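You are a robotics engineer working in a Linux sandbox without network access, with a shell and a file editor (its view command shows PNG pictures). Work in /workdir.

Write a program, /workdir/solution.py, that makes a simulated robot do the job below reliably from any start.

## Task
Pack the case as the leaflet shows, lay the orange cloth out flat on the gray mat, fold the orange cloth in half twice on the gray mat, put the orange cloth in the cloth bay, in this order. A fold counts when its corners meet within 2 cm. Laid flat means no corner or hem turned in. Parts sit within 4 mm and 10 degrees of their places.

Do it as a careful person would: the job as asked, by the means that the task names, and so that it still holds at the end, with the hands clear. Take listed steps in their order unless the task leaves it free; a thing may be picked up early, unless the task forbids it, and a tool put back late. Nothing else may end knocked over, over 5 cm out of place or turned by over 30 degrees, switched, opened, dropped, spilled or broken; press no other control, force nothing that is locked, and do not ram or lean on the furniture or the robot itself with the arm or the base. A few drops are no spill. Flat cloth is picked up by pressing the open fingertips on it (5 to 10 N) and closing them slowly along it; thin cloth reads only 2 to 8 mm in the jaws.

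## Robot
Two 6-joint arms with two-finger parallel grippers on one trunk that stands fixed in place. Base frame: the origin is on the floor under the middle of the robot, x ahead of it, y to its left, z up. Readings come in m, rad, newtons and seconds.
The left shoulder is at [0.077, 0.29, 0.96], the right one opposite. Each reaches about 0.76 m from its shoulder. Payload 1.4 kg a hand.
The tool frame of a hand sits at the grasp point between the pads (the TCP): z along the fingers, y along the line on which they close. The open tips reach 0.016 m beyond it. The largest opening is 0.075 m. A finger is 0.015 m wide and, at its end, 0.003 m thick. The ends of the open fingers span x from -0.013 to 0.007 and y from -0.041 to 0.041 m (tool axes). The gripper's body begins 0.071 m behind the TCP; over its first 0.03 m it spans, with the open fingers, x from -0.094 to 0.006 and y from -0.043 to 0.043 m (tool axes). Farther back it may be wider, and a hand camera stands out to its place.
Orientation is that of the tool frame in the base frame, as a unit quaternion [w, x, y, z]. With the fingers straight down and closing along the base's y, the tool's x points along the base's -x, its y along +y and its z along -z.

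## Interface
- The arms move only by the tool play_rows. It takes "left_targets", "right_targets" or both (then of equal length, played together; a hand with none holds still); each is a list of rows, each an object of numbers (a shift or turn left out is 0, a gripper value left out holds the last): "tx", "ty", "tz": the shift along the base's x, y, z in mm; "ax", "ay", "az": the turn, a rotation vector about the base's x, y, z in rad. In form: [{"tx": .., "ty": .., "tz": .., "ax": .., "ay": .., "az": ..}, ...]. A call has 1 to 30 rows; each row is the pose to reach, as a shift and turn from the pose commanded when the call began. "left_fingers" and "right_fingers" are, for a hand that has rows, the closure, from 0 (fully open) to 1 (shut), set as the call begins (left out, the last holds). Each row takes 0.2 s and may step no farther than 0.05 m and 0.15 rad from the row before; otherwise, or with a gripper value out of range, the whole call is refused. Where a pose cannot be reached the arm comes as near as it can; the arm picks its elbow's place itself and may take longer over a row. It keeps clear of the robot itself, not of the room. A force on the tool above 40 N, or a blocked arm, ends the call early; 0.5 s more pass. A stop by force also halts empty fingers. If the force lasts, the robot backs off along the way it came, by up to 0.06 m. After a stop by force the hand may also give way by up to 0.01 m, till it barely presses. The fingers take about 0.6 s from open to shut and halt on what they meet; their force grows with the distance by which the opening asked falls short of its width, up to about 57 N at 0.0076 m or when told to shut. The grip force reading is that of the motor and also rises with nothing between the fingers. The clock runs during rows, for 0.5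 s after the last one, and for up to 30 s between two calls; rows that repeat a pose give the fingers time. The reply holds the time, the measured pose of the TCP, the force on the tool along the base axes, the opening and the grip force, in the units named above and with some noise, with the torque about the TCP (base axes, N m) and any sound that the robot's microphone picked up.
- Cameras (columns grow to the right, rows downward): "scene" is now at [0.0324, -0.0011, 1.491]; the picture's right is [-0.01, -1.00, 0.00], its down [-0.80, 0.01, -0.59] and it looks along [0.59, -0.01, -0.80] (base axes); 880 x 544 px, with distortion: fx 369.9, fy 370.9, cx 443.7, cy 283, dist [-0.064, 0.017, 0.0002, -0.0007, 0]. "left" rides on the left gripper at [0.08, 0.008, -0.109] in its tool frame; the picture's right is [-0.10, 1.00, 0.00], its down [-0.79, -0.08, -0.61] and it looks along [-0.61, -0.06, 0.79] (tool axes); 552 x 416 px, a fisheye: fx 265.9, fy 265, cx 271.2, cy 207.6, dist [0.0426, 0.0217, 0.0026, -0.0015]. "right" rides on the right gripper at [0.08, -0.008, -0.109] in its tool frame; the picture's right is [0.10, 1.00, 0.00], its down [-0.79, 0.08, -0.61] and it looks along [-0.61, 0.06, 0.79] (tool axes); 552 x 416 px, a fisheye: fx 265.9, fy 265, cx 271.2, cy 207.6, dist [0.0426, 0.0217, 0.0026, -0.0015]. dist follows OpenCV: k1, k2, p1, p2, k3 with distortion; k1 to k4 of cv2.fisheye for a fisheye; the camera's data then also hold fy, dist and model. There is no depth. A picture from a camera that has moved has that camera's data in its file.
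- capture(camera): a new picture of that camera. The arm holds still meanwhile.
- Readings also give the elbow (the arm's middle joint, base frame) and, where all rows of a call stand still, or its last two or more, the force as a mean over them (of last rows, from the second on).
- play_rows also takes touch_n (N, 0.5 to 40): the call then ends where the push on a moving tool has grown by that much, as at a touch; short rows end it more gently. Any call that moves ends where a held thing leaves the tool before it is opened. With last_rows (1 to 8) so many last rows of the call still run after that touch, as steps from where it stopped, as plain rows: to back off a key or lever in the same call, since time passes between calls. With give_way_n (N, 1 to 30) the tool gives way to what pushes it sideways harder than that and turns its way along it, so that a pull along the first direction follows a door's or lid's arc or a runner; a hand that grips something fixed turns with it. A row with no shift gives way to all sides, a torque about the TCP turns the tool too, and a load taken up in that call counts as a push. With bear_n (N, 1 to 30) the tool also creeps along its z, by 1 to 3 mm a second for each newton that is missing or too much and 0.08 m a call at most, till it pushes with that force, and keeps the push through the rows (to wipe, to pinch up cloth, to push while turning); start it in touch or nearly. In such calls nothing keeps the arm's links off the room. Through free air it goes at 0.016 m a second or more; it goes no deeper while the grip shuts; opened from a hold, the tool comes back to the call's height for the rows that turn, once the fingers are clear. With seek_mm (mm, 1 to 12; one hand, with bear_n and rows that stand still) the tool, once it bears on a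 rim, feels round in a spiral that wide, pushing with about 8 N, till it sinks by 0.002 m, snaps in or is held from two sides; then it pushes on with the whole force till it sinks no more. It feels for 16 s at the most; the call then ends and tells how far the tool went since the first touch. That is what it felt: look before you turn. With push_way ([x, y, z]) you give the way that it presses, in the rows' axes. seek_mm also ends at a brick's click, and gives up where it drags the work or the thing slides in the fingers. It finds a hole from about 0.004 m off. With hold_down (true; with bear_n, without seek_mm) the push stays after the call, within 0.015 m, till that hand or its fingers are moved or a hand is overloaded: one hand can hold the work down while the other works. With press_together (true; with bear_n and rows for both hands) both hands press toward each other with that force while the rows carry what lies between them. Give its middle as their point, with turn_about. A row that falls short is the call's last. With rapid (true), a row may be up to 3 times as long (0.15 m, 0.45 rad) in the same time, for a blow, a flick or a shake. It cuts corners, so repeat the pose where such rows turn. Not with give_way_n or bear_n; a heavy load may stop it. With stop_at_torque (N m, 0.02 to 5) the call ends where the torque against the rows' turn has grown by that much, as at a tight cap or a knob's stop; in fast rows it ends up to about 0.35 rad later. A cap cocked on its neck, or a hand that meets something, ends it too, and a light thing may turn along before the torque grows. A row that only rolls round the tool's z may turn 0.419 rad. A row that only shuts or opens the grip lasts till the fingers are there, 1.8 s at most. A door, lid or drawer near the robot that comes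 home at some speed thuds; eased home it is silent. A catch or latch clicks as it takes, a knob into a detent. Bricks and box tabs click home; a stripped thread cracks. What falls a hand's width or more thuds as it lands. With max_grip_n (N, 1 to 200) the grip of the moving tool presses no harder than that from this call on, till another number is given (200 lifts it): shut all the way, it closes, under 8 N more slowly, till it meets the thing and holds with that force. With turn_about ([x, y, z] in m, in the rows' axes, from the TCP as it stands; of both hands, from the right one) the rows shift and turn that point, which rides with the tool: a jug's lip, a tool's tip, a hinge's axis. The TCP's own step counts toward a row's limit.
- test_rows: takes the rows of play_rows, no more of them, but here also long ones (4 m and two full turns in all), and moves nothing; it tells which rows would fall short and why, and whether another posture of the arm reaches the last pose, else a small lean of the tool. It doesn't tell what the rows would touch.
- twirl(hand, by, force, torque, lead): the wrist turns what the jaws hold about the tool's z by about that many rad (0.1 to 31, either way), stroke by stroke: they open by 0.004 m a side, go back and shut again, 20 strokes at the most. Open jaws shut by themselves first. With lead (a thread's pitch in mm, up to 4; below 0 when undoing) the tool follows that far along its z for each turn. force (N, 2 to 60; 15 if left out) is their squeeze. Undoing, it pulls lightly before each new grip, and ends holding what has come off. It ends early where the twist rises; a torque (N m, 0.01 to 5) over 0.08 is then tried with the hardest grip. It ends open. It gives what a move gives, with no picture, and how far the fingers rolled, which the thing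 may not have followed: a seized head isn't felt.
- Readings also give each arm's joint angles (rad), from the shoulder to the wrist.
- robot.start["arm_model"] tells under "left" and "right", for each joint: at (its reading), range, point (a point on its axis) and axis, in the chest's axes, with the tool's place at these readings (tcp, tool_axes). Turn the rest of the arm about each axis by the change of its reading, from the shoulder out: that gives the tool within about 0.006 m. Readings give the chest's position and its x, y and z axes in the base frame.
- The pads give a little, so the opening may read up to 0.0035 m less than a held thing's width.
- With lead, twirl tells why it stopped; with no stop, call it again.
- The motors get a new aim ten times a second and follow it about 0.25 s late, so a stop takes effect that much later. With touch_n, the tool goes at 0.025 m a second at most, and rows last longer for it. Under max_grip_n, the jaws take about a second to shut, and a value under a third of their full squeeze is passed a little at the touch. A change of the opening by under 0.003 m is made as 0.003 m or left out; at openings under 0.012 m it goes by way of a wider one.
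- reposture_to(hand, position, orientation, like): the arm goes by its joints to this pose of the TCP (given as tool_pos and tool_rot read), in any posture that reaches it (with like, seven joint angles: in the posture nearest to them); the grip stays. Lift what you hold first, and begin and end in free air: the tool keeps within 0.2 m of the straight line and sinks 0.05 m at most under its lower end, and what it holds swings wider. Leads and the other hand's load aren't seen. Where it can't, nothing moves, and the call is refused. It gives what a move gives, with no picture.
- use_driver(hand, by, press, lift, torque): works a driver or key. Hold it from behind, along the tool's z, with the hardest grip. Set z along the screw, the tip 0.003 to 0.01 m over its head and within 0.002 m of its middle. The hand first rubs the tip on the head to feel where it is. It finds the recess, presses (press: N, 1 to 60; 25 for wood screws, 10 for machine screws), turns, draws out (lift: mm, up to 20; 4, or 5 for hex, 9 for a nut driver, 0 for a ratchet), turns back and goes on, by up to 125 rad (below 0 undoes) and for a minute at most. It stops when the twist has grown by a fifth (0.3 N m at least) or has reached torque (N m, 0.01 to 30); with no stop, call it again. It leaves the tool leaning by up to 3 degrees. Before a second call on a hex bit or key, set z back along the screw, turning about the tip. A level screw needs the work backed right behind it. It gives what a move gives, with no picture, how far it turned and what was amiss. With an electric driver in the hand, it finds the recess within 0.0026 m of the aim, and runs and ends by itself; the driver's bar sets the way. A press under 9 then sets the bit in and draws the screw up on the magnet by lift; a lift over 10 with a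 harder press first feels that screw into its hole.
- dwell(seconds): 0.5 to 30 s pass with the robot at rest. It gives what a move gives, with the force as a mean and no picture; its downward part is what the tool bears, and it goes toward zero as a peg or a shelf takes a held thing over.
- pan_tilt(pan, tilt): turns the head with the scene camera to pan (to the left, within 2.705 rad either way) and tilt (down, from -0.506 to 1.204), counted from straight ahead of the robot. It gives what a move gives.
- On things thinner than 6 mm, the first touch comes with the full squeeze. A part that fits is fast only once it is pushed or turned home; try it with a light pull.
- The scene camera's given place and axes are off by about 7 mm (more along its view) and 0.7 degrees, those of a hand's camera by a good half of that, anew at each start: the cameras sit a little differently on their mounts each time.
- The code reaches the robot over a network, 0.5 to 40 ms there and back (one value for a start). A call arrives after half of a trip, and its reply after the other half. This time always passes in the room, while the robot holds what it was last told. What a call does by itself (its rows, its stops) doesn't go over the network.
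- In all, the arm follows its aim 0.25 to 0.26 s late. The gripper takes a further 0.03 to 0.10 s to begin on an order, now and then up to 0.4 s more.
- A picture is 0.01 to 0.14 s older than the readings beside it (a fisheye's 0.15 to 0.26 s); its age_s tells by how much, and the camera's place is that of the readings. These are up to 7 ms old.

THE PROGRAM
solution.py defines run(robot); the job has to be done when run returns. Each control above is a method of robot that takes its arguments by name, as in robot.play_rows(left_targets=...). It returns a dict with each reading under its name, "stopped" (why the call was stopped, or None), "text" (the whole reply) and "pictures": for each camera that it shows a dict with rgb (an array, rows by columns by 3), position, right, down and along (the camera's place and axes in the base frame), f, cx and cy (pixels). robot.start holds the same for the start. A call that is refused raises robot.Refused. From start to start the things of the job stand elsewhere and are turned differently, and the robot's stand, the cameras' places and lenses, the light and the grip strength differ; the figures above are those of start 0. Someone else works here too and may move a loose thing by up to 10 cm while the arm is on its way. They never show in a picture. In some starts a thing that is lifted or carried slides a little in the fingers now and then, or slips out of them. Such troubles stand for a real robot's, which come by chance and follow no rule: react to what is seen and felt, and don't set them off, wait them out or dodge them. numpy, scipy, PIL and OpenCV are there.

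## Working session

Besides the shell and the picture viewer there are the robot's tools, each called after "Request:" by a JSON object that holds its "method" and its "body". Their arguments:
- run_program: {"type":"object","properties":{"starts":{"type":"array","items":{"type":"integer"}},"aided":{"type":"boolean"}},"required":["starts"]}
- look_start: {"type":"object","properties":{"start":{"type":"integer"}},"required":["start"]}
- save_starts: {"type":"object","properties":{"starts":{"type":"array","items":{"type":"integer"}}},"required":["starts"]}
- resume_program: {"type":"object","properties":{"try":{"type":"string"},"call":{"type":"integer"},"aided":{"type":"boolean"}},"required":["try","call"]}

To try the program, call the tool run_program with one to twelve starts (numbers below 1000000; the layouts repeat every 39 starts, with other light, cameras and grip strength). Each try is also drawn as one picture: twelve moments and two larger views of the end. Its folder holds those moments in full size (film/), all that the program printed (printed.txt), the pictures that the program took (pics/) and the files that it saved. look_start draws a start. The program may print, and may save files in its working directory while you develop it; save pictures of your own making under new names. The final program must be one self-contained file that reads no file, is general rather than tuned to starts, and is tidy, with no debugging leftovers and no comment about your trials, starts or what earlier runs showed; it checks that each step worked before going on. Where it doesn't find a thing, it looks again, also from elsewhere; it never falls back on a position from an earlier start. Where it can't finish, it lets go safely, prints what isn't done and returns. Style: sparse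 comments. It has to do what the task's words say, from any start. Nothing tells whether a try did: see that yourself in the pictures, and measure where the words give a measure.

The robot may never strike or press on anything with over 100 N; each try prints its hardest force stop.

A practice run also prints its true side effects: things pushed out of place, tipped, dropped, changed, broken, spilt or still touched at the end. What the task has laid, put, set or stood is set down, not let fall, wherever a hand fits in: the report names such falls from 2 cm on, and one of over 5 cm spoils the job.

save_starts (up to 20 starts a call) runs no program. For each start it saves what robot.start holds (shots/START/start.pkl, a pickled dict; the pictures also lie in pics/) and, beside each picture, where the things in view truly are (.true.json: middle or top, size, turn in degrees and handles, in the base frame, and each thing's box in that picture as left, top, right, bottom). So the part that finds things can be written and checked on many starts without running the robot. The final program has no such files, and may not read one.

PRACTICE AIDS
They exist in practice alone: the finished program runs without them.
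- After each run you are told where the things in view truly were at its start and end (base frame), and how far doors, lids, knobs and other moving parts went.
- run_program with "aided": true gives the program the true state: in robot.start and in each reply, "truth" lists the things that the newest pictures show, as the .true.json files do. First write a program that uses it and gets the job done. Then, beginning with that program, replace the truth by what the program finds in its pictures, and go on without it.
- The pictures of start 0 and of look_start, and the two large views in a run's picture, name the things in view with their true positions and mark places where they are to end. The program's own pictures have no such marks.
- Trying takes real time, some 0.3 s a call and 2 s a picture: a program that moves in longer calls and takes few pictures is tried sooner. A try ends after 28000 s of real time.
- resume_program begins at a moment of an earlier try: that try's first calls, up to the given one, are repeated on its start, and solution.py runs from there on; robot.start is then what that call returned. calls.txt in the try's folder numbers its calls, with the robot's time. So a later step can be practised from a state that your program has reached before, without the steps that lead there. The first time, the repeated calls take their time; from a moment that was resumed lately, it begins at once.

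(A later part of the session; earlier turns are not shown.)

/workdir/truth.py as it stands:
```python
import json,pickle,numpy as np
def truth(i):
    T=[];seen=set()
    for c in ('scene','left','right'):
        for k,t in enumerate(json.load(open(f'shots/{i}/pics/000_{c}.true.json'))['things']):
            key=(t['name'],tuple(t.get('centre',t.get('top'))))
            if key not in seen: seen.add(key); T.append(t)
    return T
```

```bash
cd /workdir && cat src/j_cloth.py; echo ------; cat /tmp/common.py; echo -----; cat /tmp/x.py
```

```text
SIDE, FROM_HEM, FROM_SIDE = 0.265, 0.019, 0.011


def trailing(start, end, length):
    """Points that lay a hanging cloth down taut, from where it first touches the table to the end."""
    heights, runs = vec(1.04, 0.93, 0.7, 0.45, 0.2, 0.06, 0.025, 0.0), vec(0, 0.1, 0.29, 0.5, 0.73, 0.88, 0.95, 1)
    return [start + (end - start) * run + (height * length + 0.003) * UP for height, run in zip(heights, runs)]


def rising(point, top):
    """Points that take the cloth up off the table and on to where it hangs."""
    height = top[2] - point[2]
    return [point + (top - point) * (run, run, 0) + share * height * UP
            for run, share in ((0, 0), (0, 0.12), (0.1, 0.4), (0.3, 0.7), (0.6, 0.95), (1, 1))]


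class Grip:
    """Where to pinch a corner so that the ridge in the fingers runs along one of its hems."""

    def __init__(self, corner, hem):
        self.along = unit(corner.inward + (2 * hem - 1) * np.cross(corner.inward, UP))
        self.into = unit(corner.inward - (2 * hem - 1) * np.cross(corner.inward, UP))
        self.point = corner.point + FROM_HEM * self.into + FROM_SIDE * self.along
        self.closing = heading_of(self.into)


class Folder:
    """Spreads, folds and stows the cloth."""

    def __init__(self, rig, bodies=()):
        guard = np.mgrid[0.176:0.177, -0.44:0.441:0.011, TABLE_Z:0.87:0.012].reshape(3, -1).T
        self.rig, self.site, self.room = rig, rig.site, Room(rig.site, [guard, *bodies])
        self.mat = rig.site.poses["mat"][:3, 3] + TABLE_Z * UP
        self.centre = np.clip(vec(0.385, 0.065, TABLE_Z), self.mat - (0.045, 0.06, 0), self.mat + (0.025, 0.06, 0))

    def stand_by(self, arms):
        """Sends the hands to the sides of the mat, where their cameras look at it."""
        goals = {}
        for arm in arms:
            post = vec(0.28, self.mat[1] + 0.02 + 0.35 * arm.side, 0.94)
            bearing = heading_of(post - arm.base)
            goals[arm] = pose(post, facing_down(np.clip(heading_of(self.mat - post), bearing - 1.7, bearing + 1.7), 0.1))
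        self.rig.go(goals, OPEN)

    def survey(self):
        views = [self.rig.scene()]
        self.truth = true_cloth(self.rig)  # DEV
        views += [self.rig.look(arm) for arm in self.rig.arms.values()]
        return Outline(views, self.site)

    def check(self, stopped):
        if stopped:
            raise Setback(stopped)

    def press(self, handling, newtons):
        rig, arms = self.rig, handling.arms
        log('pinch', [(a.name, ((handling.routes[a][0] - self.mat) * 1000).astype(int)[:2].tolist(), handling.angles[a][0].round(2).tolist(), handling.angles[a][-1].round(2).tolist(), round(handling.turns[a][-1], 2)) for a in arms], 'cost', handling.cost)  # DEV
        self.check(rig.go(handling.above(self.room, 0, 0.17, 0.06), handling.opening))
        self.check(rig.play(rig.lines({arm: [T] for arm, T in handling.above(self.room, 0, 0.09).items()}, 0.03, 1)))
        for arm in arms:
            rig.look(arm)
        way = {arm: [handling.pose(arm, 0, height * UP) for height in (0.03, 0.012, 0.005)] for arm in arms}
        self.check(rig.play(rig.lines(way, 0.03, 1)))
        rig.play({arm: [pressing(arm, handling.pose(arm, 0, -0.002 * share * UP), newtons * share)
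                        for share in (0, 0.5, 1, 1)] for arm in arms}, free=False)
        for a in arms: log('  pressed', a.name, 'miss', (gap(handling.pose(a, 0), a.T) * 1000).round(1), 'F', a.force)  # DEV
        for a in arms * PICS: rig.robot.capture(camera=a.name)  # DEV

    def pinch(self, handling):
        rig, arms = self.rig, handling.arms
        self.press(handling, 7.0)
        rig.hold(arms, 0.0, 1)
        rig.play(rig.lines(handling.poses([0], 0.001 * UP), rest=1), free=False)
        for a in arms: log('  shut', a.name, a.width, a.squeeze)  # DEV
        if any(arm.width < 0.0006 for arm in arms):
            self.let_go(handling, 0)
            raise Setback("the cloth was not pinched")
        for a in arms * PICS: rig.robot.capture(camera=a.name)  # DEV

    def carry(self, handling, keys, step=0.025, rest=1):
        stopped = self.rig.play(self.rig.lines(handling.poses(keys), step, rest))
        for a in handling.arms: log('  carried', a.name, a.width, a.squeeze, 'miss', (gap(handling.pose(a, keys[-1]), a.T) * 1000).round(1), 'F', a.force)  # DEV
        return stopped

    def let_go(self, handling, k=-1, newtons=0.0):
        rig, arms = self.rig, handling.arms
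        if newtons:
            rig.play({arm: [pressing(arm, handling.pose(arm, k, -0.004 * UP), newtons)] * 2 for arm in arms}, free=False)
        for a in arms * PICS: rig.robot.capture(camera=a.name)  # DEV
        rig.hold(arms, handling.opening + 0.004, 1)
        for a in arms * PICS: rig.robot.capture(camera=a.name)  # DEV
        self.withdraw(handling, k)

    def withdraw(self, handling, k=-1):
        rig, arms = self.rig, handling.arms
        near, far = handling.above(self.room, k, 0.09), handling.above(self.room, k, 0.17, 0.06)
        rig.play(rig.lines({arm: [handling.pose(arm, k, 0.03 * UP), near[arm], far[arm]] for arm in arms}))
        self.stand_by(arms)

    def dragging(self, grip, goal, partner):
        """One hand takes a corner and draws it over the table, till its hem points to another place."""
        route = [grip.point + (goal - grip.point) * run + height * UP
                 for run, height in ((0, 0), (0.1, 0.012), (0.35, 0.02), (0.65, 0.02), (0.92, 0.012), (1, 0.003))]
        turns = vec(0, 0.1, 0.4, 0.75, 1, 1) * wrap(heading_of(partner - goal) - heading_of(grip.along))
        return min((Handling(self.room, {arm: route}, {arm: grip.closing}, {arm: turns})
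                    for arm in self.rig.arms.values()), key=lambda handling: handling.cost)

    def lifting(self, left, right):
        """Both hands take a corner each and lift the cloth, to lay it so that the same face is up at these corners."""
        grips = {self.rig.left: left, self.rig.right: right}
        ahead = np.sign(np.cross(left.along, left.into)[2])
        span = min(norm(left.point - right.point), SIDE - 2 * FROM_SIDE - 0.02)
        routes, turns = {}, {}
        for arm, grip in grips.items():
            routes[arm] = rising(grip.point, self.centre + (ahead * 0.15, arm.side * span / 2, SIDE * 1.04))
            turns[arm] = vec(0, 0, 0.25, 0.6, 0.9, 1) * wrap(-arm.side * np.pi / 2 - heading_of(grip.along))
        handling = Handling(self.room, routes, {arm: grip.closing for arm, grip in grips.items()}, turns, slack=0.3)
        handling.ahead = ahead
        return handling

    def smoothing(self, first, second, run=0.028):
        """Both hands press on a corner each and slide apart."""
        corners = dict(zip(self.rig.arms.values(), sorted((first, second), key=lambda corner: -corner.point[1])))
        routes = {arm: [corner.point + reach * corner.inward for reach in (0.018, 0.018 - run)] for arm, corner in corners.items()}
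        return Handling(self.room, routes, {arm: heading_of(routes[arm][0] - arm.base) + np.pi / 2 for arm in routes},
                        opening=0.012, slack=0.9)

    def smooth(self, handling, newtons=3.0):
        self.press(handling, newtons)
        self.rig.play({arm: [pressing(arm, handling.pose(arm, 0, share * (route[1] - route[0]) - 0.002 * UP), newtons)
                             for share in np.r_[np.linspace(0, 1, 6), 1]] for arm, route in handling.routes.items()}, free=False)
        for a in handling.arms: log('  slid', a.name, (apply(a.T, NIB) - handling.routes[a][0]) * 1000, a.force)  # DEV
        self.withdraw(handling)

    def folding(self, grips, goals, height):
        """The hands take the cloth at the grips and carry it over to the goals."""
        turn = np.linspace(0, np.pi, 7)
        runs, heights = (turn / np.pi + (1 - np.cos(turn)) / 2) / 2, height * np.sin(turn) + 0.005 * turn / np.pi
        routes = {arm: grip.point + np.outer(runs, goals[arm] - grip.point) + np.outer(heights, UP) for arm, grip in grips.items()}
        return Handling(self.room, routes, {arm: grip.closing for arm, grip in grips.items()}, slack=0.3)

    def stretch(self, handling):
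        """Moves the hands apart till the cloth between them holds them back; returns how far apart they are then."""
        rig, (left, right) = self.rig, handling.arms
        span = norm(handling.routes[left][-1] - handling.routes[right][-1])
        for more in np.arange(0.012, 0.36 - span, 0.012):
            poses = {arm: handling.pose(arm, -1, (0, arm.side * more / 2, 0)) for arm in handling.arms}
            self.check(rig.play(rig.lines({arm: [T] for arm, T in poses.items()}, rest=1), free=False))
            behind = sum(arm.side * (apply(poses[arm], NIB) - apply(arm.T, NIB))[1] for arm in handling.arms)
            log('   stretch', span + more, 'behind', behind, left.width, right.width, left.force[1], right.force[1])  # DEV
            if behind > 0.009:
                return span + more - behind
        return 0.36

    def lay(self, handling):
        self.pinch(handling)
        self.carry(handling, range(1, 6), 0.03, 2)
        span = self.stretch(handling)
        for _ in range(PICS): self.rig.robot.capture(camera="scene")  # DEV
        way = vec(handling.ahead, 0, 0)
        routes = {arm: trailing(self.centre + 0.15 * way + (0, arm.side * (span / 2 - 0.001), 0),
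                                self.centre - 0.118 * way + (0, arm.side * (span / 2 - 0.001), 0), SIDE - 0.01) for arm in handling.arms}
        rest = {arm: np.full(8, handling.angles[arm][0][0] + handling.turns[arm][-1] - handling.angles[arm][-1][0]) for arm in handling.arms}
        down = Handling(self.room, routes, turns=rest, held={arm: handling.angles[arm][-1] for arm in handling.arms})
        log('down', down.cost, [down.angles[a][-1].round(2).tolist() for a in down.arms])  # DEV
        self.carry(down, range(8))
        self.let_go(down, newtons=PRESS)
------
PICS=0
PRESS=3.0
def trues(F,o):
    own=F.truth[0]; true={}
    log('area',o.area,[(((c.point-F.mat)*1000).astype(int)[:2].tolist(),round(np.degrees(c.angle)),round(float(c.flaw),1)) for c in o.corners],'sides',np.linalg.norm(own-np.roll(own,1,0),axis=1),np.linalg.norm(own[:2]-own[2:],axis=1))
    for k in range(4):
        c=min(o.corners,key=lambda c:norm((c.point-own[k])[:2]))
        if norm((c.point-own[k])[:2])<0.012: true[k]=c
    log('true',list(true)); return true
def grip(c,other):
    return max((Grip(c,h) for h in (0,1)),key=lambda g:g.along@(other.point-c.point))
def quad(o):
    """far left, far right, near right, near left"""
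    return [max(o.corners,key=lambda c:c.point@vec(x,y,0)) for x,y in ((1,1),(1,-1),(-1,-1),(-1,1))]
class G:
    def __init__(s,p,into): s.point=p; s.into=into; s.closing=heading_of(into)
def shots(F,note,arms=()):
    F.rig.scene(); true_cloth(F.rig,note)
    for a in arms: F.rig.robot.capture(camera=a.name)
def slide(F,H,k,way,newtons):
    F.rig.play({arm:[pressing(arm,H.pose(arm,k,share*way-0.004*UP),newtons) for share in np.r_[np.linspace(0,1,6),1]] for arm in H.arms},free=False)
    for a in H.arms: log('  slid',a.name,(apply(a.T,NIB)-H.routes[a][k])*1000,a.force)
RUN=int(os.path.basename(os.getcwd())[:3]) if START>=0 else 0
def shut(F,H,newtons=7.0,slow=False):
    rig=F.rig; F.press(H,newtons)
    for a in H.arms: rig.robot.capture(camera=a.name)
    rig.hold(H.arms,0.0,1,**({'max_grip_n':7} if slow else {}))
    if slow: rig.hold(H.arms,0.0,1,max_grip_n=200)
    rig.play(rig.lines(H.poses([0],0.001*UP),rest=1),free=False)
    for a in H.arms: log('  shut',a.name,a.width,a.squeeze)
def hands(F,arms):
    for a in arms: F.rig.robot.capture(camera=a.name)
def rolled(H,arm,into,roll):
    """outer finger lower"""
    T=H.pose(arm,0); s=np.sign(T[:3,1]@into)
    for sg in (1,-1):
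        A=H.angles[arm][0]+(0,0,sg*roll); R=nib_poses(vec(0,0,0),A)[0][:3,:3]
        if (s*R[2,1])*np.sign(roll)>0 or roll==0: H.angles[arm][0]=A; return
def plough(F,H,into,run,steps,newtons=7.0):
    rig=F.rig; J=H.opening; F.press(H,newtons); hands(F,H.arms)
    for k in range(1,steps+1):
        rig.play({a:[pressing(a,H.pose(a,0,into[a]*run[a]*k/steps-0.002*UP),newtons)] for a in H.arms},J*(1-k/steps),free=False)
        if k==steps//2: hands(F,H.arms)
    for a in H.arms: H.routes[a]=H.routes[a]+into[a]*run[a]
    rig.play(rig.lines(H.poses([0],0.001*UP),rest=1),free=False)
    for a in H.arms: log('  shut',a.name,a.width,a.squeeze)
def sweep(F,H,outs,opening,run,lift):
    rig=F.rig; rig.hold(H.arms,opening,1); shots(F,'opened',H.arms)
    rig.play(rig.lines({a:[H.pose(a,-1,lift*UP+s*run*outs[a]) for s in (0.2,0.6,1)] for a in H.arms},0.01,1),free=False); shots(F,'swept',H.arms)
    for a in H.arms: H.routes[a]=H.routes[a]+run*outs[a]
    F.withdraw(H)
def arc(p,q,height,end=0.005):
    runs=vec(0,0.08,0.24,0.42,0.58,0.74,0.9,1); hs=vec(0,0.25,0.62,0.94,1,0.72,0.3,0)
    return p+np.outer(runs,q-p)+np.outer(hs*height+end*runs,UP)
def iron(F,H,outs,aparts,run,lift=0.001,newtons=2.5):
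    rig=F.rig; rig.hold(H.arms,0.02,1); shots(F,'opened')
    rig.play(rig.lines({a:[H.pose(a,-1,lift*UP+s*run*outs[a]) for s in (0.5,1)] for a in H.arms},0.01,1),free=False); shots(F,'swept',H.arms)
    low={a:run*outs[a]+(TABLE_Z-H.routes[a][-1][2])*UP for a in H.arms}
    rig.play({a:[pressing(a,H.pose(a,-1,low[a]+s*aparts[a]),n) for s,n in ((0,0),(0,newtons),(0,newtons),(0.5,newtons),(1,newtons),(1,newtons))] for a in H.arms},free=False); shots(F,'ironed',H.arms)
    for a in H.arms: log('  slid',a.name,(apply(a.T,NIB)-H.routes[a][-1])*1000,a.force)
    for a in H.arms: H.routes[a]=H.routes[a]+run*outs[a]+aparts[a]*0.6
    rig.play(rig.lines(H.poses([-1],0.03*UP),0.015,1),free=False); shots(F,'raised',H.arms)
-----
def pat(F,arm,p,heading,opening,newtons):
    rig=F.rig; H=Handling(F.room,{arm:[p]},{arm:heading},opening=opening,slack=0.15); F.press(H,newtons); shots(F,'pressing',[arm])
    rig.play(rig.lines(H.poses([0],0.05*UP),0.02,1),free=False); shots(F,'patted',[arm]); return H
def experiment(robot):
    rig,_=restore(robot,'/workdir/runs/024_start7/cp_f2.pkl'); F=Folder(rig); L,R=rig.left,rig.right
    rig.scene(); own=true_cloth(rig)[0]; c=own[3]*(1,1,0)+TABLE_Z*UP; d=unit(vec(1,-1,0))
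    pat(F,L,c+0.022*d+0.004*UP,heading_of(d),0.022,5)
    H=Handling(F.room,{L:[c+0.026*d+0.004*UP]},{L:heading_of(d)},slack=0.15); shut(F,H,5); shots(F,'repinched',H.arms)
    rig.play({L:[pressing(L,H.pose(L,0,-0.004*UP),3)]*2},free=False); rig.hold([L],0.034,1); shots(F,'opened',H.arms)
    rig.play(rig.lines(H.poses([0],0.05*UP),0.02,1),free=False); shots(F,'set',[L])
    rig.hold([L],None,30); shots(F,'later',[L])
```

```bash
cd /workdir && cat src/c_arm.py
```

```text
OPEN, TIP = 0.075, 0.016
# A finger's outline: (tool x, distance outward from its inner face, tool z).
FINGER_BACK = np.array([[0.0053, 0.0028, 0.0154], [0.0054, 0.0076, -0.0116], [0.0059, 0.0231, -0.0504]])
FINGER_FACE = np.array([[0.0043, 0.0004, 0.0165], [-0.0078, -0.0002, 0.0135], [-0.0466, 0.0019, -0.0303]])
FINGER_ROOT = np.array([[0.006, 0.025, -0.066], [0.006, 0.0, -0.066], [-0.075, 0.0, -0.066], [-0.075, 0.025, -0.066]])
CAMERA_AT = {"left": vec(0.080, 0.008, -0.1096), "right": vec(0.080, -0.008, -0.1096)}


def on_finger(points, side, width):
    return points * (1, side, 1) + (0, side * width / 2, 0)


def finger_edges(width):
    edges = []
    for side in (-1, 1):
        back, face = on_finger(FINGER_BACK, side, width), on_finger(FINGER_FACE, side, width)
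        edges += [line_edge(back[k], back[k + 1], (0, side, 0), ANY, count) for k, count in enumerate((10, 22))]
        edges += [line_edge(face[k], face[k + 1], (0, -side, 0), ANY, count) for k, count in enumerate((4, 20))]
        edges.append(np.tile(np.r_[(back[0] + face[0]) / 2, 0, 1, 0, UP, ANY, 0], (3, 1)))
    return np.vstack(edges)


def twist_rates(point, origin, axes=np.eye(3)):
    """How a pose at the point moves with shifts along, and turns about, the axes through the origin."""
    return np.block([[axes, np.cross(axes.T, point - origin).T], [np.zeros((3, 3)), axes]])


class Arm:
    """One arm: its readings, its commanded pose and a learnt map from readings to the tool's true pose."""

    # Spreads of the joints' zeros, sag and play; the base, the links and the tool; a passing local error.
    DOUBT = np.r_[[0.05] * 6, [0.03] * 6, [0.002] * 6, [0.015] * 6,
                  ([0.002] * 3 + [0.004] * 3) * 4, [0.002] * 3, [0.008] * 3, [0.0005] * 3, [0.002] * 3]

    def __init__(self, name, start):
        self.name = name
        self.side = 1 if name == "left" else -1
        self.chain = Chain(start["arm_model"][name], pose(start["chest position"], np.array(start["chest axes"]).T))
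        self.base = self.chain.points[0]
        self.q, self.heading = self.chain.home, np.zeros(6)
        self.lag = vec(0.005, 0.010, 0.009, 0.007, 0.005, 0.008)
        self.forget()
        self.take(start)
        self.command, self.aimed, self.way = self.chain.tool.copy(), self.q, np.zeros(6)
        self.told_mount = inverse(self.command) @ View(start["pictures"][name]).told
        self.mount = pose(CAMERA_AT[name], self.told_mount[:3, :3])

    def forget(self):
        self.errors, self.cov = np.zeros(len(self.DOUBT)), np.diag(self.DOUBT ** 2)

    def recall(self, view):
        """Takes up the readings at which a picture was made."""
        self.set_reading(self.chain.forward(view.q)[0], view.q)
        self.heading, self.width = view.heading, view.opening

    def take(self, reply):
        """Takes in the readings of a reply."""
        w, x, y, z = reply[self.name + "_tool_rot"]
        self.width = reply[self.name + "_gripper_width"]
        self.squeeze = reply[self.name + "_gripper_force"]
        self.force = np.array(reply.get(self.name + "_mean force", reply[self.name + "_contact_force"]), float)
        joints = np.array(reply[self.name + "_joint angles"])[self.chain.used]
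        self.set_reading(pose(reply[self.name + "_tool_pos"], Rotation.from_quat([x, y, z, w]).as_matrix()), joints)

    def set_reading(self, T, near):
        q = self.chain.solve(T, near)[0]
        keep = np.exp(-norm(q - self.q) / 0.6)
        self.errors[-6:] *= keep
        self.cov[-6:] *= keep
        self.cov[:, -6:] *= keep
        self.cov[-6:, -6:] += np.diag(self.DOUBT[-6:] ** 2) * (1 - keep ** 2)
        self.heading = np.clip(self.heading + (q - self.q) / 0.01, -1, 1)
        self.q, self.read = q, T

    def rest_at(self, command):
        """Goes on from where the arm stands, after a move that did not end where it was aimed."""
        self.command, self.aimed = command, self.q
        self.way = np.clip((self.chain.solve(command, self.q)[0] - self.q) / self.lag, -1, 1)

    def _model(self, q, heading):
        """The true tool pose at these readings, its Jacobian and its rates by the learnt errors."""
        T, J, points = self.chain.forward(q)
        masses = np.array([points[2], points[3], apply(T, (-0.035, 0, -0.09))])
        share = np.array([[0, 0, 0], [0.8, 0.8, 1], [0, 0.8, 1], [0, 0, 1], [0, 0, 1], [0, 0, 1]])
        lever = np.sum(share[..., None] * (masses - points[:, None]), 1)
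        load = np.sum(J[3:].T * np.cross(lever, -UP), 1) / 0.3 - (0, 2, 1.6, 0, 0, 0)
        e = self.errors
        T, J, points = self.chain.forward(q + e[:6] + e[6:12] * load + e[12:18] * heading)
        at = T[:3, 3]
        rates = [J, J * load, J * heading, twist_rates(at, self.base)]
        for i in range(1, 5):
            axis, link = J[3:, i], unit(np.cross(J[3:, i], np.cross(points[i + 1] - points[i], J[3:, i])))
            rates.append(twist_rates(at, points[i], np.c_[axis, link, np.cross(axis, link)]))
        rates = np.hstack(rates + [twist_rates(at, at, T[:3, :3]), np.eye(6)])
        return nudged(T, rates[:, 18:] @ e[18:]), J, rates

    def true_at(self, q):
        return self._model(q, self.heading)[0]

    @property
    def T(self):
        return self.true_at(self.q)

    @property
    def at(self):
        return self.T[:3, 3]

    def doubt(self):
        rates = self._model(self.q, self.heading)[2]
        return rates @ self.cov @ rates.T

    def learn(self, T, information):
        """Takes in a measured true pose of the tool."""
        noise = np.linalg.inv(information + np.eye(6)) + spread(0.0002, 0.0008)
        before = self.errors.copy()
        for _ in range(3):
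            guess, _, rates = self._model(self.q, self.heading)
            gain = self.cov @ rates.T @ np.linalg.inv(rates @ self.cov @ rates.T + noise)
            self.errors = before + gain @ (gap(guess, T) + rates @ (self.errors - before))
        self.cov = self.cov - gain @ rates @ self.cov
        self.cov = (self.cov + self.cov.T) / 2

    def joints_for(self, T, near=None):
        """The readings at which the tool truly has this pose, and their margin to the joints' ends."""
        if near is None:
            near = self.guess(T)
        aim, margin = self.chain.forward(near)[0], -1.0
        for _ in range(4):
            miss = gap(self.true_at(near), T)
            aim = nudged(aim, miss)
            near, margin = self.chain.solve(aim, near)
            if norm(miss) < 0.004 or margin <= -1:
                break
        return near, margin

    def guess(self, T):
        """Joint angles from which the solver finds the elbow-up posture."""
        q, bend, _ = self.chain.postures(T)
        return q[0] - self.errors[:6] + vec(0, -0.5, 1, -0.5, 0, 0) * max(0.5 - bend[0], 0)

    def ease(self, T):
        """How far the joints stay from their ends and the elbow from straight at this pose; negative: out of reach."""
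        q, margin = self.joints_for(T)
        shoulder, elbow, wrist = self.chain.forward(q)[2][1:4]
        return min(margin - 0.06, np.arccos(unit(elbow - shoulder) @ unit(wrist - elbow)) - 0.4)

    def hide_fingers(self, view):
        T, width = view.T @ inverse(self.mount), view.opening
        for side in (-1, 1):
            view.cover(apply(T, on_finger(np.vstack([FINGER_BACK[:2], FINGER_FACE]), side, width)), 2)
            view.cover(apply(T, on_finger(np.vstack([FINGER_BACK[1:], FINGER_FACE[2:], FINGER_ROOT]), side, width)))
        rail = np.array([(0.008, y, -0.064) for y in np.linspace(-0.065, 0.065, 5)]
                        + [(0.008, y, -0.16) for y in (-0.06, 0.0, 0.06)])
        view.cover(apply(T, rail))

    def fit_mount(self, views):
        """Finds where the camera sits from the fingers' outline in its pictures."""
        T, cov = pose(self.mount[:3, 3]), spread(0.004, 0.005)
        for view in views:
            view.T = self.mount

        def edges_of(moved, view):
            return placed(finger_edges(view.opening), moved @ inverse(T))

        fit = Fit(views, edges_of, search_pose(views, edges_of, T, cov), cov, (4, 3, 2, 2), T)
        if fit.share > 0.4:
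            self.mount = T @ inverse(fit.T) @ self.mount
        return fit.share > 0.4


class Unfinished(Exception):
    """A step that could not be done."""


class Rig:
    """The robot, moved and seen in the frame of the workplace."""

    ROW_KEYS = ("tx", "ty", "tz", "ax", "ay", "az")

    def __init__(self, robot):
        self.robot = robot
        self.arms = {name: Arm(name, robot.start) for name in HANDS}
        self.left, self.right = self.arms["left"], self.arms["right"]
        self.site, self.reply, self.scene_fix = None, robot.start, np.eye(4)

    def _take(self, reply):
        self.reply = reply
        for arm in self.arms.values():
            arm.take(reply)
        return reply

    def _rows(self, arm, poses):
        return [dict(zip(self.ROW_KEYS, map(float, gap(arm.command, T) * (1e3, 1e3, 1e3, 1, 1, 1)))) for T in poses]

    @staticmethod
    def _commands(arm, path):
        """Poses to command for a path of joint angles, each joint led by what its friction holds it back."""
        poses, last, way = [], arm.command, arm.way
        for before, q in zip([arm.aimed] + path, path):
            way = np.clip(way + (q - before) / 0.0015, -1, 1)
            T = arm.chain.forward(q + arm.lag * way)[0]
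            step = gap(last, T)
            last = nudged(last, step / max(1.0, norm(step[:3]) / 0.049, norm(step[3:]) / 0.148))
            poses.append(last)
        return poses, way

    def play(self, paths, opening=None, free=True, **options):
        """Plays paths of joint angles, {arm: [q, ...]}; returns why it stopped, or None."""
        count = max(len(path) for path in paths.values())
        for first in range(0, count, 30):
            call, plans = dict(options), {}
            for arm, path in paths.items():
                path = (list(path) + [path[-1]] * count)[first:min(first + 30, count)]
                plans[arm] = (arm.command, path[-1], *self._commands(arm, path))
                call[arm.name + "_targets"] = self._rows(arm, plans[arm][2])
                width = opening.get(arm) if isinstance(opening, dict) else opening
                if width is not None:
                    call[arm.name + "_fingers"] = float(np.clip(1 - width / OPEN, 0, 1))
            reply = self._take(self.robot.play_rows(**call))
            stopped = reply["stopped"] or ("as far as the arm can" in reply["text"] and "the arm fell short") or None
            for arm, (began, goal, poses, way) in plans.items():
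                if stopped:
                    arm.rest_at(arm.read if "measured" in stopped else self._command_at_stop(arm, [began] + poses))
                else:
                    arm.command, arm.aimed, arm.way = poses[-1], goal, way
                    if free:
                        self._trim(arm, goal)
            if stopped:
                return stopped
        return None

    @staticmethod
    def _command_at_stop(arm, poses):
        line = np.array([T[:3, 3] for T in poses])
        nearest = poses[int(np.argmin(np.linalg.norm(line - arm.read[:3, 3], axis=1)))]
        way = unit(line[-1] - line[0])
        return shifted(nearest, way * (way @ (arm.read[:3, 3] - nearest[:3, 3])))

    @staticmethod
    def _trim(arm, goal):
        """Puts a part of the last miss down to a commanded pose that is not where it was thought to be."""
        miss = gap(arm.chain.forward(goal)[0], arm.read)
        arm.command = nudged(arm.command, miss * (0.8 if norm(miss[:3]) > 0.006 else 0.25))

    @staticmethod
    def _counts(marks, step):
        """Rows needed between the poses, each a step (or 3.5 times that in rad) long."""
        ways = [gap(a, b) for a, b in zip(marks, marks[1:])]
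        return [int(np.ceil(max(norm(way[:3]) / step, norm(way[3:]) / min(3.5 * step + 0.02, 0.12), 1e-6)))
                for way in ways]

    def line(self, arm, poses, step=0.03, start=None, counts=None):
        """Joint angles along straight lines through the poses."""
        path, q = [], arm.aimed if start is None else start
        marks = [arm.true_at(q)] + list(poses)
        for now, T, count in zip(marks, poses, self._counts(marks, step) if counts is None else counts):
            for k in range(count):
                q, margin = arm.joints_for(nudged(now, gap(now, T) * (k + 1) / count), q)
                if margin < -0.03:
                    raise Unfinished("a pose is out of the %s arm's reach" % arm.name)
                path.append(q)
        return path

    def lines(self, routes, step=0.03, rest=0):
        """Paths that take the arms through their poses, {arm: [T, ...]}, in step with each other."""
        counts = np.max([self._counts([arm.true_at(arm.aimed)] + poses, step) for arm, poses in routes.items()], 0)
        paths = {arm: self.line(arm, poses, counts=counts) for arm, poses in routes.items()}
        return {arm: path + path[-1:] * rest for arm, path in paths.items()}

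    def swing(self, arm, T, step=0.04, start=None):
        """Joint angles along an easy arc to the pose."""
        q = arm.aimed if start is None else start
        goal, margin = arm.joints_for(T)
        if margin < -0.03:
            raise Unfinished("a pose is out of the %s arm's reach" % arm.name)
        marks = [arm.chain.forward(q + (goal - q) * s)[0] for s in np.linspace(0, 1, 7)]
        ways = np.array([gap(a, b) for a, b in zip(marks, marks[1:])])
        cost = np.maximum(np.linalg.norm(ways[:, :3], axis=1) / step, np.linalg.norm(ways[:, 3:], axis=1) / (3 * step))
        count = int(np.ceil(6 * cost.max() + 1e-6))
        return [q + (goal - q) * s for s in np.r_[np.arange(1, count), count - 0.3, count] / count]

    def move(self, arm, poses, step=0.03, opening=None, rest=0, **options):
        path = self.line(arm, poses, step)
        return self.play({arm: path + path[-1:] * rest}, opening, **options)

    def go(self, goals, opening=None, step=0.04):
        return self.play({arm: (path := self.swing(arm, T, step)) + path[-1:] for arm, T in goals.items()}, opening)

    def hold(self, arms, opening=None, rows=1, **options):
        """Stands still, so that the fingers can act."""
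        call = dict(options)
        for arm in arms:
            call[arm.name + "_targets"] = [{"tx": 0.0}] * rows
            if opening is not None:
                call[arm.name + "_fingers"] = float(np.clip(1 - opening / OPEN, 0, 1))
        return self._take(self.robot.play_rows(**call))

    def line_up(self, arm, T, tolerance, tries=4):
        """Comes down onto a pose by the same short way each time, aiming off by what it missed the time before."""
        aim, aside = T, 0.002 * unit(np.cross(UP, T[:3, 3] - arm.base))
        for _ in range(tries):
            top = shifted(aim, aside + 0.007 * UP)
            stopped = self.move(arm, [top, top, shifted(aim, 0.004 * UP), aim], 0.02, rest=1, free=False)
            miss = gap(arm.T, T)
            log('   line up', miss * 1000)  # DEV
            if stopped or norm(miss[:3] * (1, 1, 0.4)) < tolerance:
                break
            aim = nudged(aim, miss * (0.85 if norm(miss[:3]) > 0.0025 else 0.4))
        return stopped

    def reachable(self, arm, path):
        """Whether the robot itself finds these joint angles in reach and clear of its own body."""
        picks = [path[i] for i in np.unique(np.linspace(0, len(path) - 1, 30).astype(int))]
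        rows = self._rows(arm, [arm.chain.forward(q)[0] for q in picks])
        try:
            return "short" not in self.robot.test_rows(**{arm.name + "_targets": rows})["text"]
        except self.robot.Refused:
            return False

    def snapshot(self, arm):
        view = View(self.robot.capture(camera=arm.name)["pictures"][arm.name])
        arm.set_reading(view.told @ inverse(arm.told_mount), arm.q)
        view.q, view.heading, view.opening = arm.q, arm.heading, arm.width
        return view

    def look(self, arm, covers=(), pressing=False):
        """A picture from the arm's camera. The fixtures in it refine what is known of the arm, unless a load bends it."""
        return self.register(arm, self.snapshot(arm), covers, pressing)

    def register(self, arm, view, covers=(), pressing=False):
        view.T = arm.T @ arm.mount
        arm.hide_fingers(view)
        open_view = view.blind
        for body in covers:
            view.cover(body)
        cov = 2 * arm.doubt() + (spread(0.003, 0.012) if pressing else spread(0.0007, 0.003))
        vague = np.sqrt(np.trace(cov[3:, 3:])) > 0.014
        fit = self.site.locate(view, arm.at, cov, search=vague)
        if not fit.good and not vague:
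            fit = self.site.locate(view, arm.at, 9 * cov, search=True)
        if fit.good and not pressing:
            arm.learn(view.T @ inverse(arm.mount), fit.information / 2)
            view.T = arm.T @ arm.mount
        view.tool, view.blind, view.located = view.T @ inverse(arm.mount), open_view, fit.good
        return view

    def scene(self):
        view = View(self.robot.capture(camera="scene")["pictures"]["scene"])
        view.T = view.told @ self.scene_fix
        if self.site is None:
            self.site = Site(view)
        else:
            self.site.locate(view, apply(self.site.poses["case"], TABLE_Z * UP), spread(0.003, 0.004))
        self.scene_fix = inverse(view.told) @ view.T
        return view

    def face(self, point):
        """Turns the head to a point."""
        way = point - View(self.robot.start["pictures"]["scene"]).eye
        tilt = np.arctan2(-way[2], np.hypot(way[0], way[1]))
        self._take(self.robot.pan_tilt(pan=float(np.arctan2(way[1], way[0])), tilt=float(min(tilt, 1.2))))

    def park(self, arms, opening=None):
        """Swings the arms out to the sides, out of the scene camera's way."""
        self.go({arm: pose(arm.base * (1, 1, 0) + (0.05, 0.27 * arm.side, 0.96), facing_down(1.4 * arm.side))
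                 for arm in arms}, opening)

    def hover(self, arm, point, yaw=0.0, lean=0.0):
        """The most upright pose in reach at a point; yaw and lean count from the arm's own direction."""
        bearing = np.arctan2(*(point - arm.base)[1::-1])
        for extra in np.arange(0.0, 1.0, 0.1):
            T = pose(point, rot_z(bearing) @ rot([0, -lean - extra, 0]) @ facing_down(yaw))
            if arm.ease(T) > 0.06:
                break
        return T

    def calibrate(self):
        """Finds the fixtures, then learns each arm's errors from pictures of them. Returns all the views."""
        self.go({arm: shifted(arm.T, (0, 0, max(0.0, 0.97 - arm.at[2]))) for arm in self.arms.values()}, OPEN)
        self.park(self.arms.values())
        for point in ((0.36, -0.14), (0.4, 0.0), (0.33, -0.25), (0.3, -0.1)):
            self.face(vec(*point, TABLE_Z))
            self.site = None
            overview = self.scene()
            if self.site.found:
                break
        else:
            raise Unfinished("the case and the mat were not found")
        case, mat = self.site.poses["case"], self.site.poses["mat"]
        tours = {
            self.right: [(case, (-0.03, -0.03, 0.93), 0.0, 0.075), (case, (-0.05, 0.02, 0.88), 0.9, 0.05),
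                         (case, (0.06, -0.21, 0.95), 0.5, 0.075), (case, (-0.02, -0.25, 0.95), -0.9, 0.04),
                         (case, (-0.04, -0.26, 0.96), 1.2, 0.075)],
            self.left: [(mat, (-0.03, -0.17, 0.95), -0.5, 0.075), (mat, (-0.02, -0.1, 0.9), 0.3, 0.04),
                        (mat, (0.02, 0.0, 0.96), 0.0, 0.06), (mat, (-0.04, 0.1, 0.92), -1.0, 0.075)]}
        views = {}
        for arm, tour in tours.items():
            views[arm] = []
            for frame, point, yaw, opening in tour:
                self.go({arm: self.hover(arm, apply(frame, point), yaw)}, opening)
                views[arm].append(self.snapshot(arm))
            self.park([arm], OPEN)
        for arm in tours:
            if not arm.fit_mount(views[arm]):
                raise Unfinished("the %s hand's fingers were not made out" % arm.name)
        for final in (False, True):
            for arm in tours:
                arm.forget()
                for view in views[arm]:
                    arm.recall(view)
                    self.register(arm, view)
                arm.take(self.reply)
            located = [overview] + [view for arm in tours for view in views[arm] if view.located]
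            for _ in range(0 if final else 3):
                self.site.adjust(located)
        self.scene_fix = inverse(overview.told) @ overview.T
        if any(sum(view.located for view in views[arm]) < 2 for arm in tours):
            raise Unfinished("the hands' cameras did not find the case and the mat")
        return [overview] + views[self.right]
```

```bash
cd /workdir && cat src/a_geom.py | sed -n 1,140p; cat devtail.py; cat dev.py
```

```text
"""Packs the tape care case, then spreads, folds and stows the orange cloth."""
import itertools

import cv2
import numpy as np
from scipy import ndimage, optimize
from scipy.spatial.transform import Rotation

UP = np.array([0.0, 0.0, 1.0])
DOWN = np.diag([-1.0, 1.0, -1.0])
HANDS = ("left", "right")


def vec(*values):
    return np.array(values, float)


def unit(v):
    v = np.asarray(v, float)
    return v / (np.linalg.norm(v, axis=-1, keepdims=True) + 1e-12)


def norm(v):
    return float(np.linalg.norm(v))


def dot(a, b):
    return np.sum(a * b, -1)


def rot(rotvec):
    return cv2.Rodrigues(np.asarray(rotvec, float))[0]


def rotvec(matrix):
    return Rotation.from_matrix(matrix).as_rotvec()


def rot_z(angle):
    return rot([0.0, 0.0, angle])


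def wrap(angle, period=2 * np.pi):
    return (angle + period / 2) % period - period / 2


def pose(position, matrix=None):
    T = np.eye(4)
    T[:3, 3] = position
    if matrix is not None:
        T[:3, :3] = matrix
    return T


def inverse(T):
    return pose(-T[:3, :3].T @ T[:3, 3], T[:3, :3].T)


def apply(T, points):
    return np.asarray(points, float) @ T[:3, :3].T + T[:3, 3]


def shifted(T, shift):
    return pose(T[:3, 3] + shift, T[:3, :3])


def nudged(T, step):
    """T shifted by step[:3] and turned by step[3:], both in the base's axes."""
    return pose(T[:3, 3] + step[:3], rot(step[3:]) @ T[:3, :3])


def gap(A, B):
    """The step that nudges pose A onto pose B."""
    return np.r_[B[:3, 3] - A[:3, 3], rotvec(B[:3, :3] @ A[:3, :3].T)]


def facing_down(yaw=0.0, lean=0.0):
    """Tool axes; a positive lean swings the fingertips away from the hand camera's side."""
    return rot_z(yaw) @ rot([0.0, -lean, 0.0]) @ DOWN


class View:
    """One picture with its lens and the pose of its camera."""

    def __init__(self, picture):
        self.rgb = np.ascontiguousarray(picture["rgb"], np.uint8)
        self.height, self.width = self.rgb.shape[:2]
        self.focal = vec(picture["f"], picture.get("fy", picture["f"]))
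        self.centre = vec(picture["cx"], picture["cy"])
        self.dist = np.r_[np.asarray(picture.get("dist", []), float), np.zeros(5)]
        self.fisheye = picture.get("model") == "fisheye"
        u, _, vt = np.linalg.svd(np.array([picture[k] for k in ("right", "down", "along")], float).T)
        self.told = pose(picture["position"], u @ vt)
        self.T = self.told.copy()
        self.blind = np.zeros((self.height, self.width), bool)
        if self.fisheye:
            rows, columns = np.ogrid[:self.height, :self.width]
            self.blind = np.hypot(columns - self.centre[0], rows - self.centre[1]) > 1.13 * self.focal[0]
        self._tones, self.shades = {}, None

    @property
    def eye(self):
        return self.T[:3, 3]

    def _distort(self, xy):
        k1, k2, p1, p2, k3 = self.dist[:5]
        x, y = xy[..., 0], xy[..., 1]
        r2 = np.minimum(x * x + y * y, 4.0)
        gain = 1 + r2 * (k1 + r2 * (k2 + r2 * k3))
        return np.stack([x * gain + 2 * p1 * x * y + p2 * (r2 + 2 * x * x),
                         y * gain + 2 * p2 * x * y + p1 * (r2 + 2 * y * y)], -1)

    def _bend(self, angle):
        k, a2 = self.dist, angle * angle
        return 1 + a2 * (k[0] + a2 * (k[1] + a2 * (k[2] + a2 * k[3])))

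    def project(self, points, T=None):
        T = self.T if T is None else T
        p = (np.asarray(points, float) - T[:3, 3]) @ T[:3, :3]
        if self.fisheye:
            r = np.hypot(p[..., 0], p[..., 1]) + 1e-12
            angle = np.minimum(np.arctan2(r, p[..., 2]), 1.7)
            xy = p[..., :2] * (angle * self._bend(angle) / r)[..., None]
        else:
            xy = self._distort(p[..., :2] / np.maximum(p[..., 2:], 1e-3))
        return xy * self.focal + self.centre

    def rays(self, pixels):
        seen = (np.asarray(pixels, float) - self.centre) / self.focal
        if self.fisheye:
            r = np.linalg.norm(seen, axis=-1) + 1e-12
            angle = r.copy()
            for _ in range(8):
                angle = r / self._bend(angle)
            d = np.concatenate([seen * (np.sin(angle) / r)[..., None], np.cos(angle)[..., None]], -1)
        else:
            xy = seen.copy()
            for _ in range(10):
                xy += seen - self._distort(xy)
            d = unit(np.concatenate([xy, np.ones_like(xy[..., :1])], -1))

# ---- dev only ----
import pickle, time as _time, traceback, os
_LOG=open('log.txt','w')
_now=[0.0,0]
def log(*a):
    _LOG.write('[%d %.0fs] '%(_now[1],_now[0])+' '.join(np.array2string(x,precision=4,suppress_small=True,max_line_width=250) if isinstance(x,np.ndarray) else ('%.4f'%x if isinstance(x,float) else str(x)) for x in a)+'\n'); _LOG.flush()
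class Tap:
    def __init__(s,robot):
        s.r=robot; s.start=robot.start; s.Refused=robot.Refused; s.rec=[]; s.truth=robot.start.get('truth'); s.hook=None
    def __getattr__(s,n):
        f=getattr(s.r,n)
        def g(**k):
            _now[1]+=1
            r=f(**k); _now[0]=r.get('time',_now[0])
            if r.get('truth'): s.truth=r['truth']
            if r.get('stopped'): log('  STOP',r['stopped'][:250])
            for l in r.get('text','').split('\n'):
                if 'as far as the arm' in l and n!='test_rows': log('  SHORT',l[:200])
            s.rec.append((n,k,r)); return r
        return g
def checkpoint(name,rig,**extra):
    rb=rig.robot; rig.robot=None
    try: pickle.dump((_now[1],dict(site=rig.site.__dict__,fix=rig.scene_fix,arms={n:{k:v for k,v in a.__dict__.items() if k!='chain'} for n,a in rig.arms.items()},start=rb.start0 if 'start0' in rb.__dict__ else rb.start,extra=extra)),open('cp_%s.pkl'%name,'wb'))
    finally: rig.robot=rb
    log('checkpoint',name,'call',_now[1])
def restore(robot,path):
    n,d=pickle.load(open(path,'rb')); now=robot.start; robot.start=d['start']; robot.start0=d['start']; rig=Rig(robot); _now[1]=n
    rig.site=Site.__new__(Site); rig.site.__dict__.update(d['site']); rig.scene_fix=d['fix']
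    for k,a in rig.arms.items():
        a.__dict__.update(d['arms'][k])
        if 'aimed' not in d['arms'][k]: a.rest_at(a.command)
    return rig,d['extra']
_V={}; _look=Rig.look; _scene=Rig.scene
def _keep(rig,v):
    _V[_now[1]]=pack_views([v])[0]; _V['site']=rig.site.__dict__; return v
Rig.look=lambda self,*a,**k:_keep(self,_look(self,*a,**k))
Rig.scene=lambda self,*a,**k:_keep(self,_scene(self,*a,**k))
def run(robot):
    robot=Tap(robot); t=_time.time()
    try: experiment(robot)
    except Exception:
        log(traceback.format_exc()); print(traceback.format_exc()[-600:])
    finally:
        log('wall',_time.time()-t); pickle.dump((robot.start,robot.rec),open('rec.pkl','wb')); pickle.dump(_V,open('views.pkl','wb'))
def pack_views(views): return [{k:v for k,v in w.__dict__.items() if k not in ('_tones','shades')} for w in views]
def unpack_views(ds):
    out=[]
    for d in ds:
        v=View.__new__(View); v.__dict__.update(d); v._tones={}; v.shades=None; out.append(v)
    return out
START=int(os.path.basename(os.getcwd()).split('start')[-1]) if 'start' in os.path.basename(os.getcwd()) else -1
def quick(robot):
    """calibration from the 008 runs, without the tour"""
    n,d=pickle.load(open('/workdir/runs/008_start%d/cp_cal.pkl'%START,'rb')); rig=Rig(robot)
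    rig.site=Site.__new__(Site); rig.site.__dict__.update(d['site']); rig.scene_fix=d['fix']
    for k,a in rig.arms.items():
        for key in ('errors','cov','mount'): setattr(a,key,d['arms'][k][key])
    rig.go({arm: shifted(arm.T, (0, 0, max(0.0, 0.97 - arm.at[2]))) for arm in rig.arms.values()}, OPEN)
    rig.park(rig.arms.values()); rig.face(apply(rig.site.poses['mat'],(0,-0.06,TABLE_Z)))
    return rig
def true_cloth(rig,note=''):
    T=rig.robot.truth; m=[t for t in rig.robot.start['truth'] if t['name']=='gray mat'][0]['top']
    c=[t for t in T if t['name']=='orange cloth']
    if not c: log(note,'cloth not in truth'); return None,None
    c=c[0]; own=np.array(c['own_corners'])-(m[0],m[1],0)
    log(note,'TRUE open',c['lies_open'],'top',c['top_z'],'corners',(own-(0,0,TABLE_Z)).round(3).__mul__(1000).astype(int).tolist())
    M=rig.site.poses['mat']
    return apply(M,own),apply(M,np.array(c['centre'])-(m[0],m[1],0))
PICS=0
import sys,glob,pickle,time,os
src=''.join(open(f).read() for f in sorted(glob.glob('/workdir/src/[a-y]_*.py')))
open('/tmp/lib_all.py','w').write(src)
exec(compile(src,'/tmp/lib_all.py','exec'))
np.set_printoptions(precision=4,suppress=True,linewidth=200)
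from truth import truth
def unpack_views(ds):
    out=[]
    for d in ds:
        v=View.__new__(View); v.__dict__.update(d); v._tones={}; v.shades=None; out.append(v)
    return out
def load_cp(path):
    n,d=pickle.load(open(path,'rb'))
    site=Site.__new__(Site); site.__dict__.update(d['site'])
    return site,unpack_views(d['extra'].get('views',[])),d
def tile(ims,cols,out):
    h=max(i.shape[0] for i in ims); w=max(i.shape[1] for i in ims)
    ims=[cv2.copyMakeBorder(i,0,h-i.shape[0],0,w-i.shape[1],0) for i in ims]
    while len(ims)%cols: ims.append(ims[0]*0)
    cv2.imwrite(out,np.vstack([np.hstack(ims[i:i+cols]) for i in range(0,len(ims),cols)])[...,::-1])
TRUE_NAMES={'head cleaner bottle':'cleaner bottle'}
def true_parts(s,site,T=None):
    T=T or truth(s%39); C=site.poses['case']; off=-vec(*[t for t in truth(s%39) if t['name']=='tape care case'][0]['centre'][:2],0)
    out={}
    for t in T:
        n=TRUE_NAMES.get(t['name'],t['name'])
        if n=='leader roll': n='red leader roll' if 'red leader roll' not in out else 'green leader roll'
        if n in SHAPES and n not in out: out[n]=(apply(C,t['centre']+off),np.radians(t['yaw'])+rotvec(C[:3,:3])[2],t['tilt'])
    return out
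STARTS=(0,1,4,7,8,11,14,19,25,32,33,35)
def log(*a):
    if os.environ.get('L'): print(*a)
class FakeRobot:
    Refused=RuntimeError
    def __init__(s,start): s.start=start
def load_rig(path):
    site,views,d=load_cp(path); rig=Rig(FakeRobot(d['start'])); rig.site=site; rig.scene_fix=d['fix']
    for k,a in rig.arms.items(): a.__dict__.update(d['arms'][k])
    return rig,views,d
PICS=0
def true_cloth(*a): pass
```

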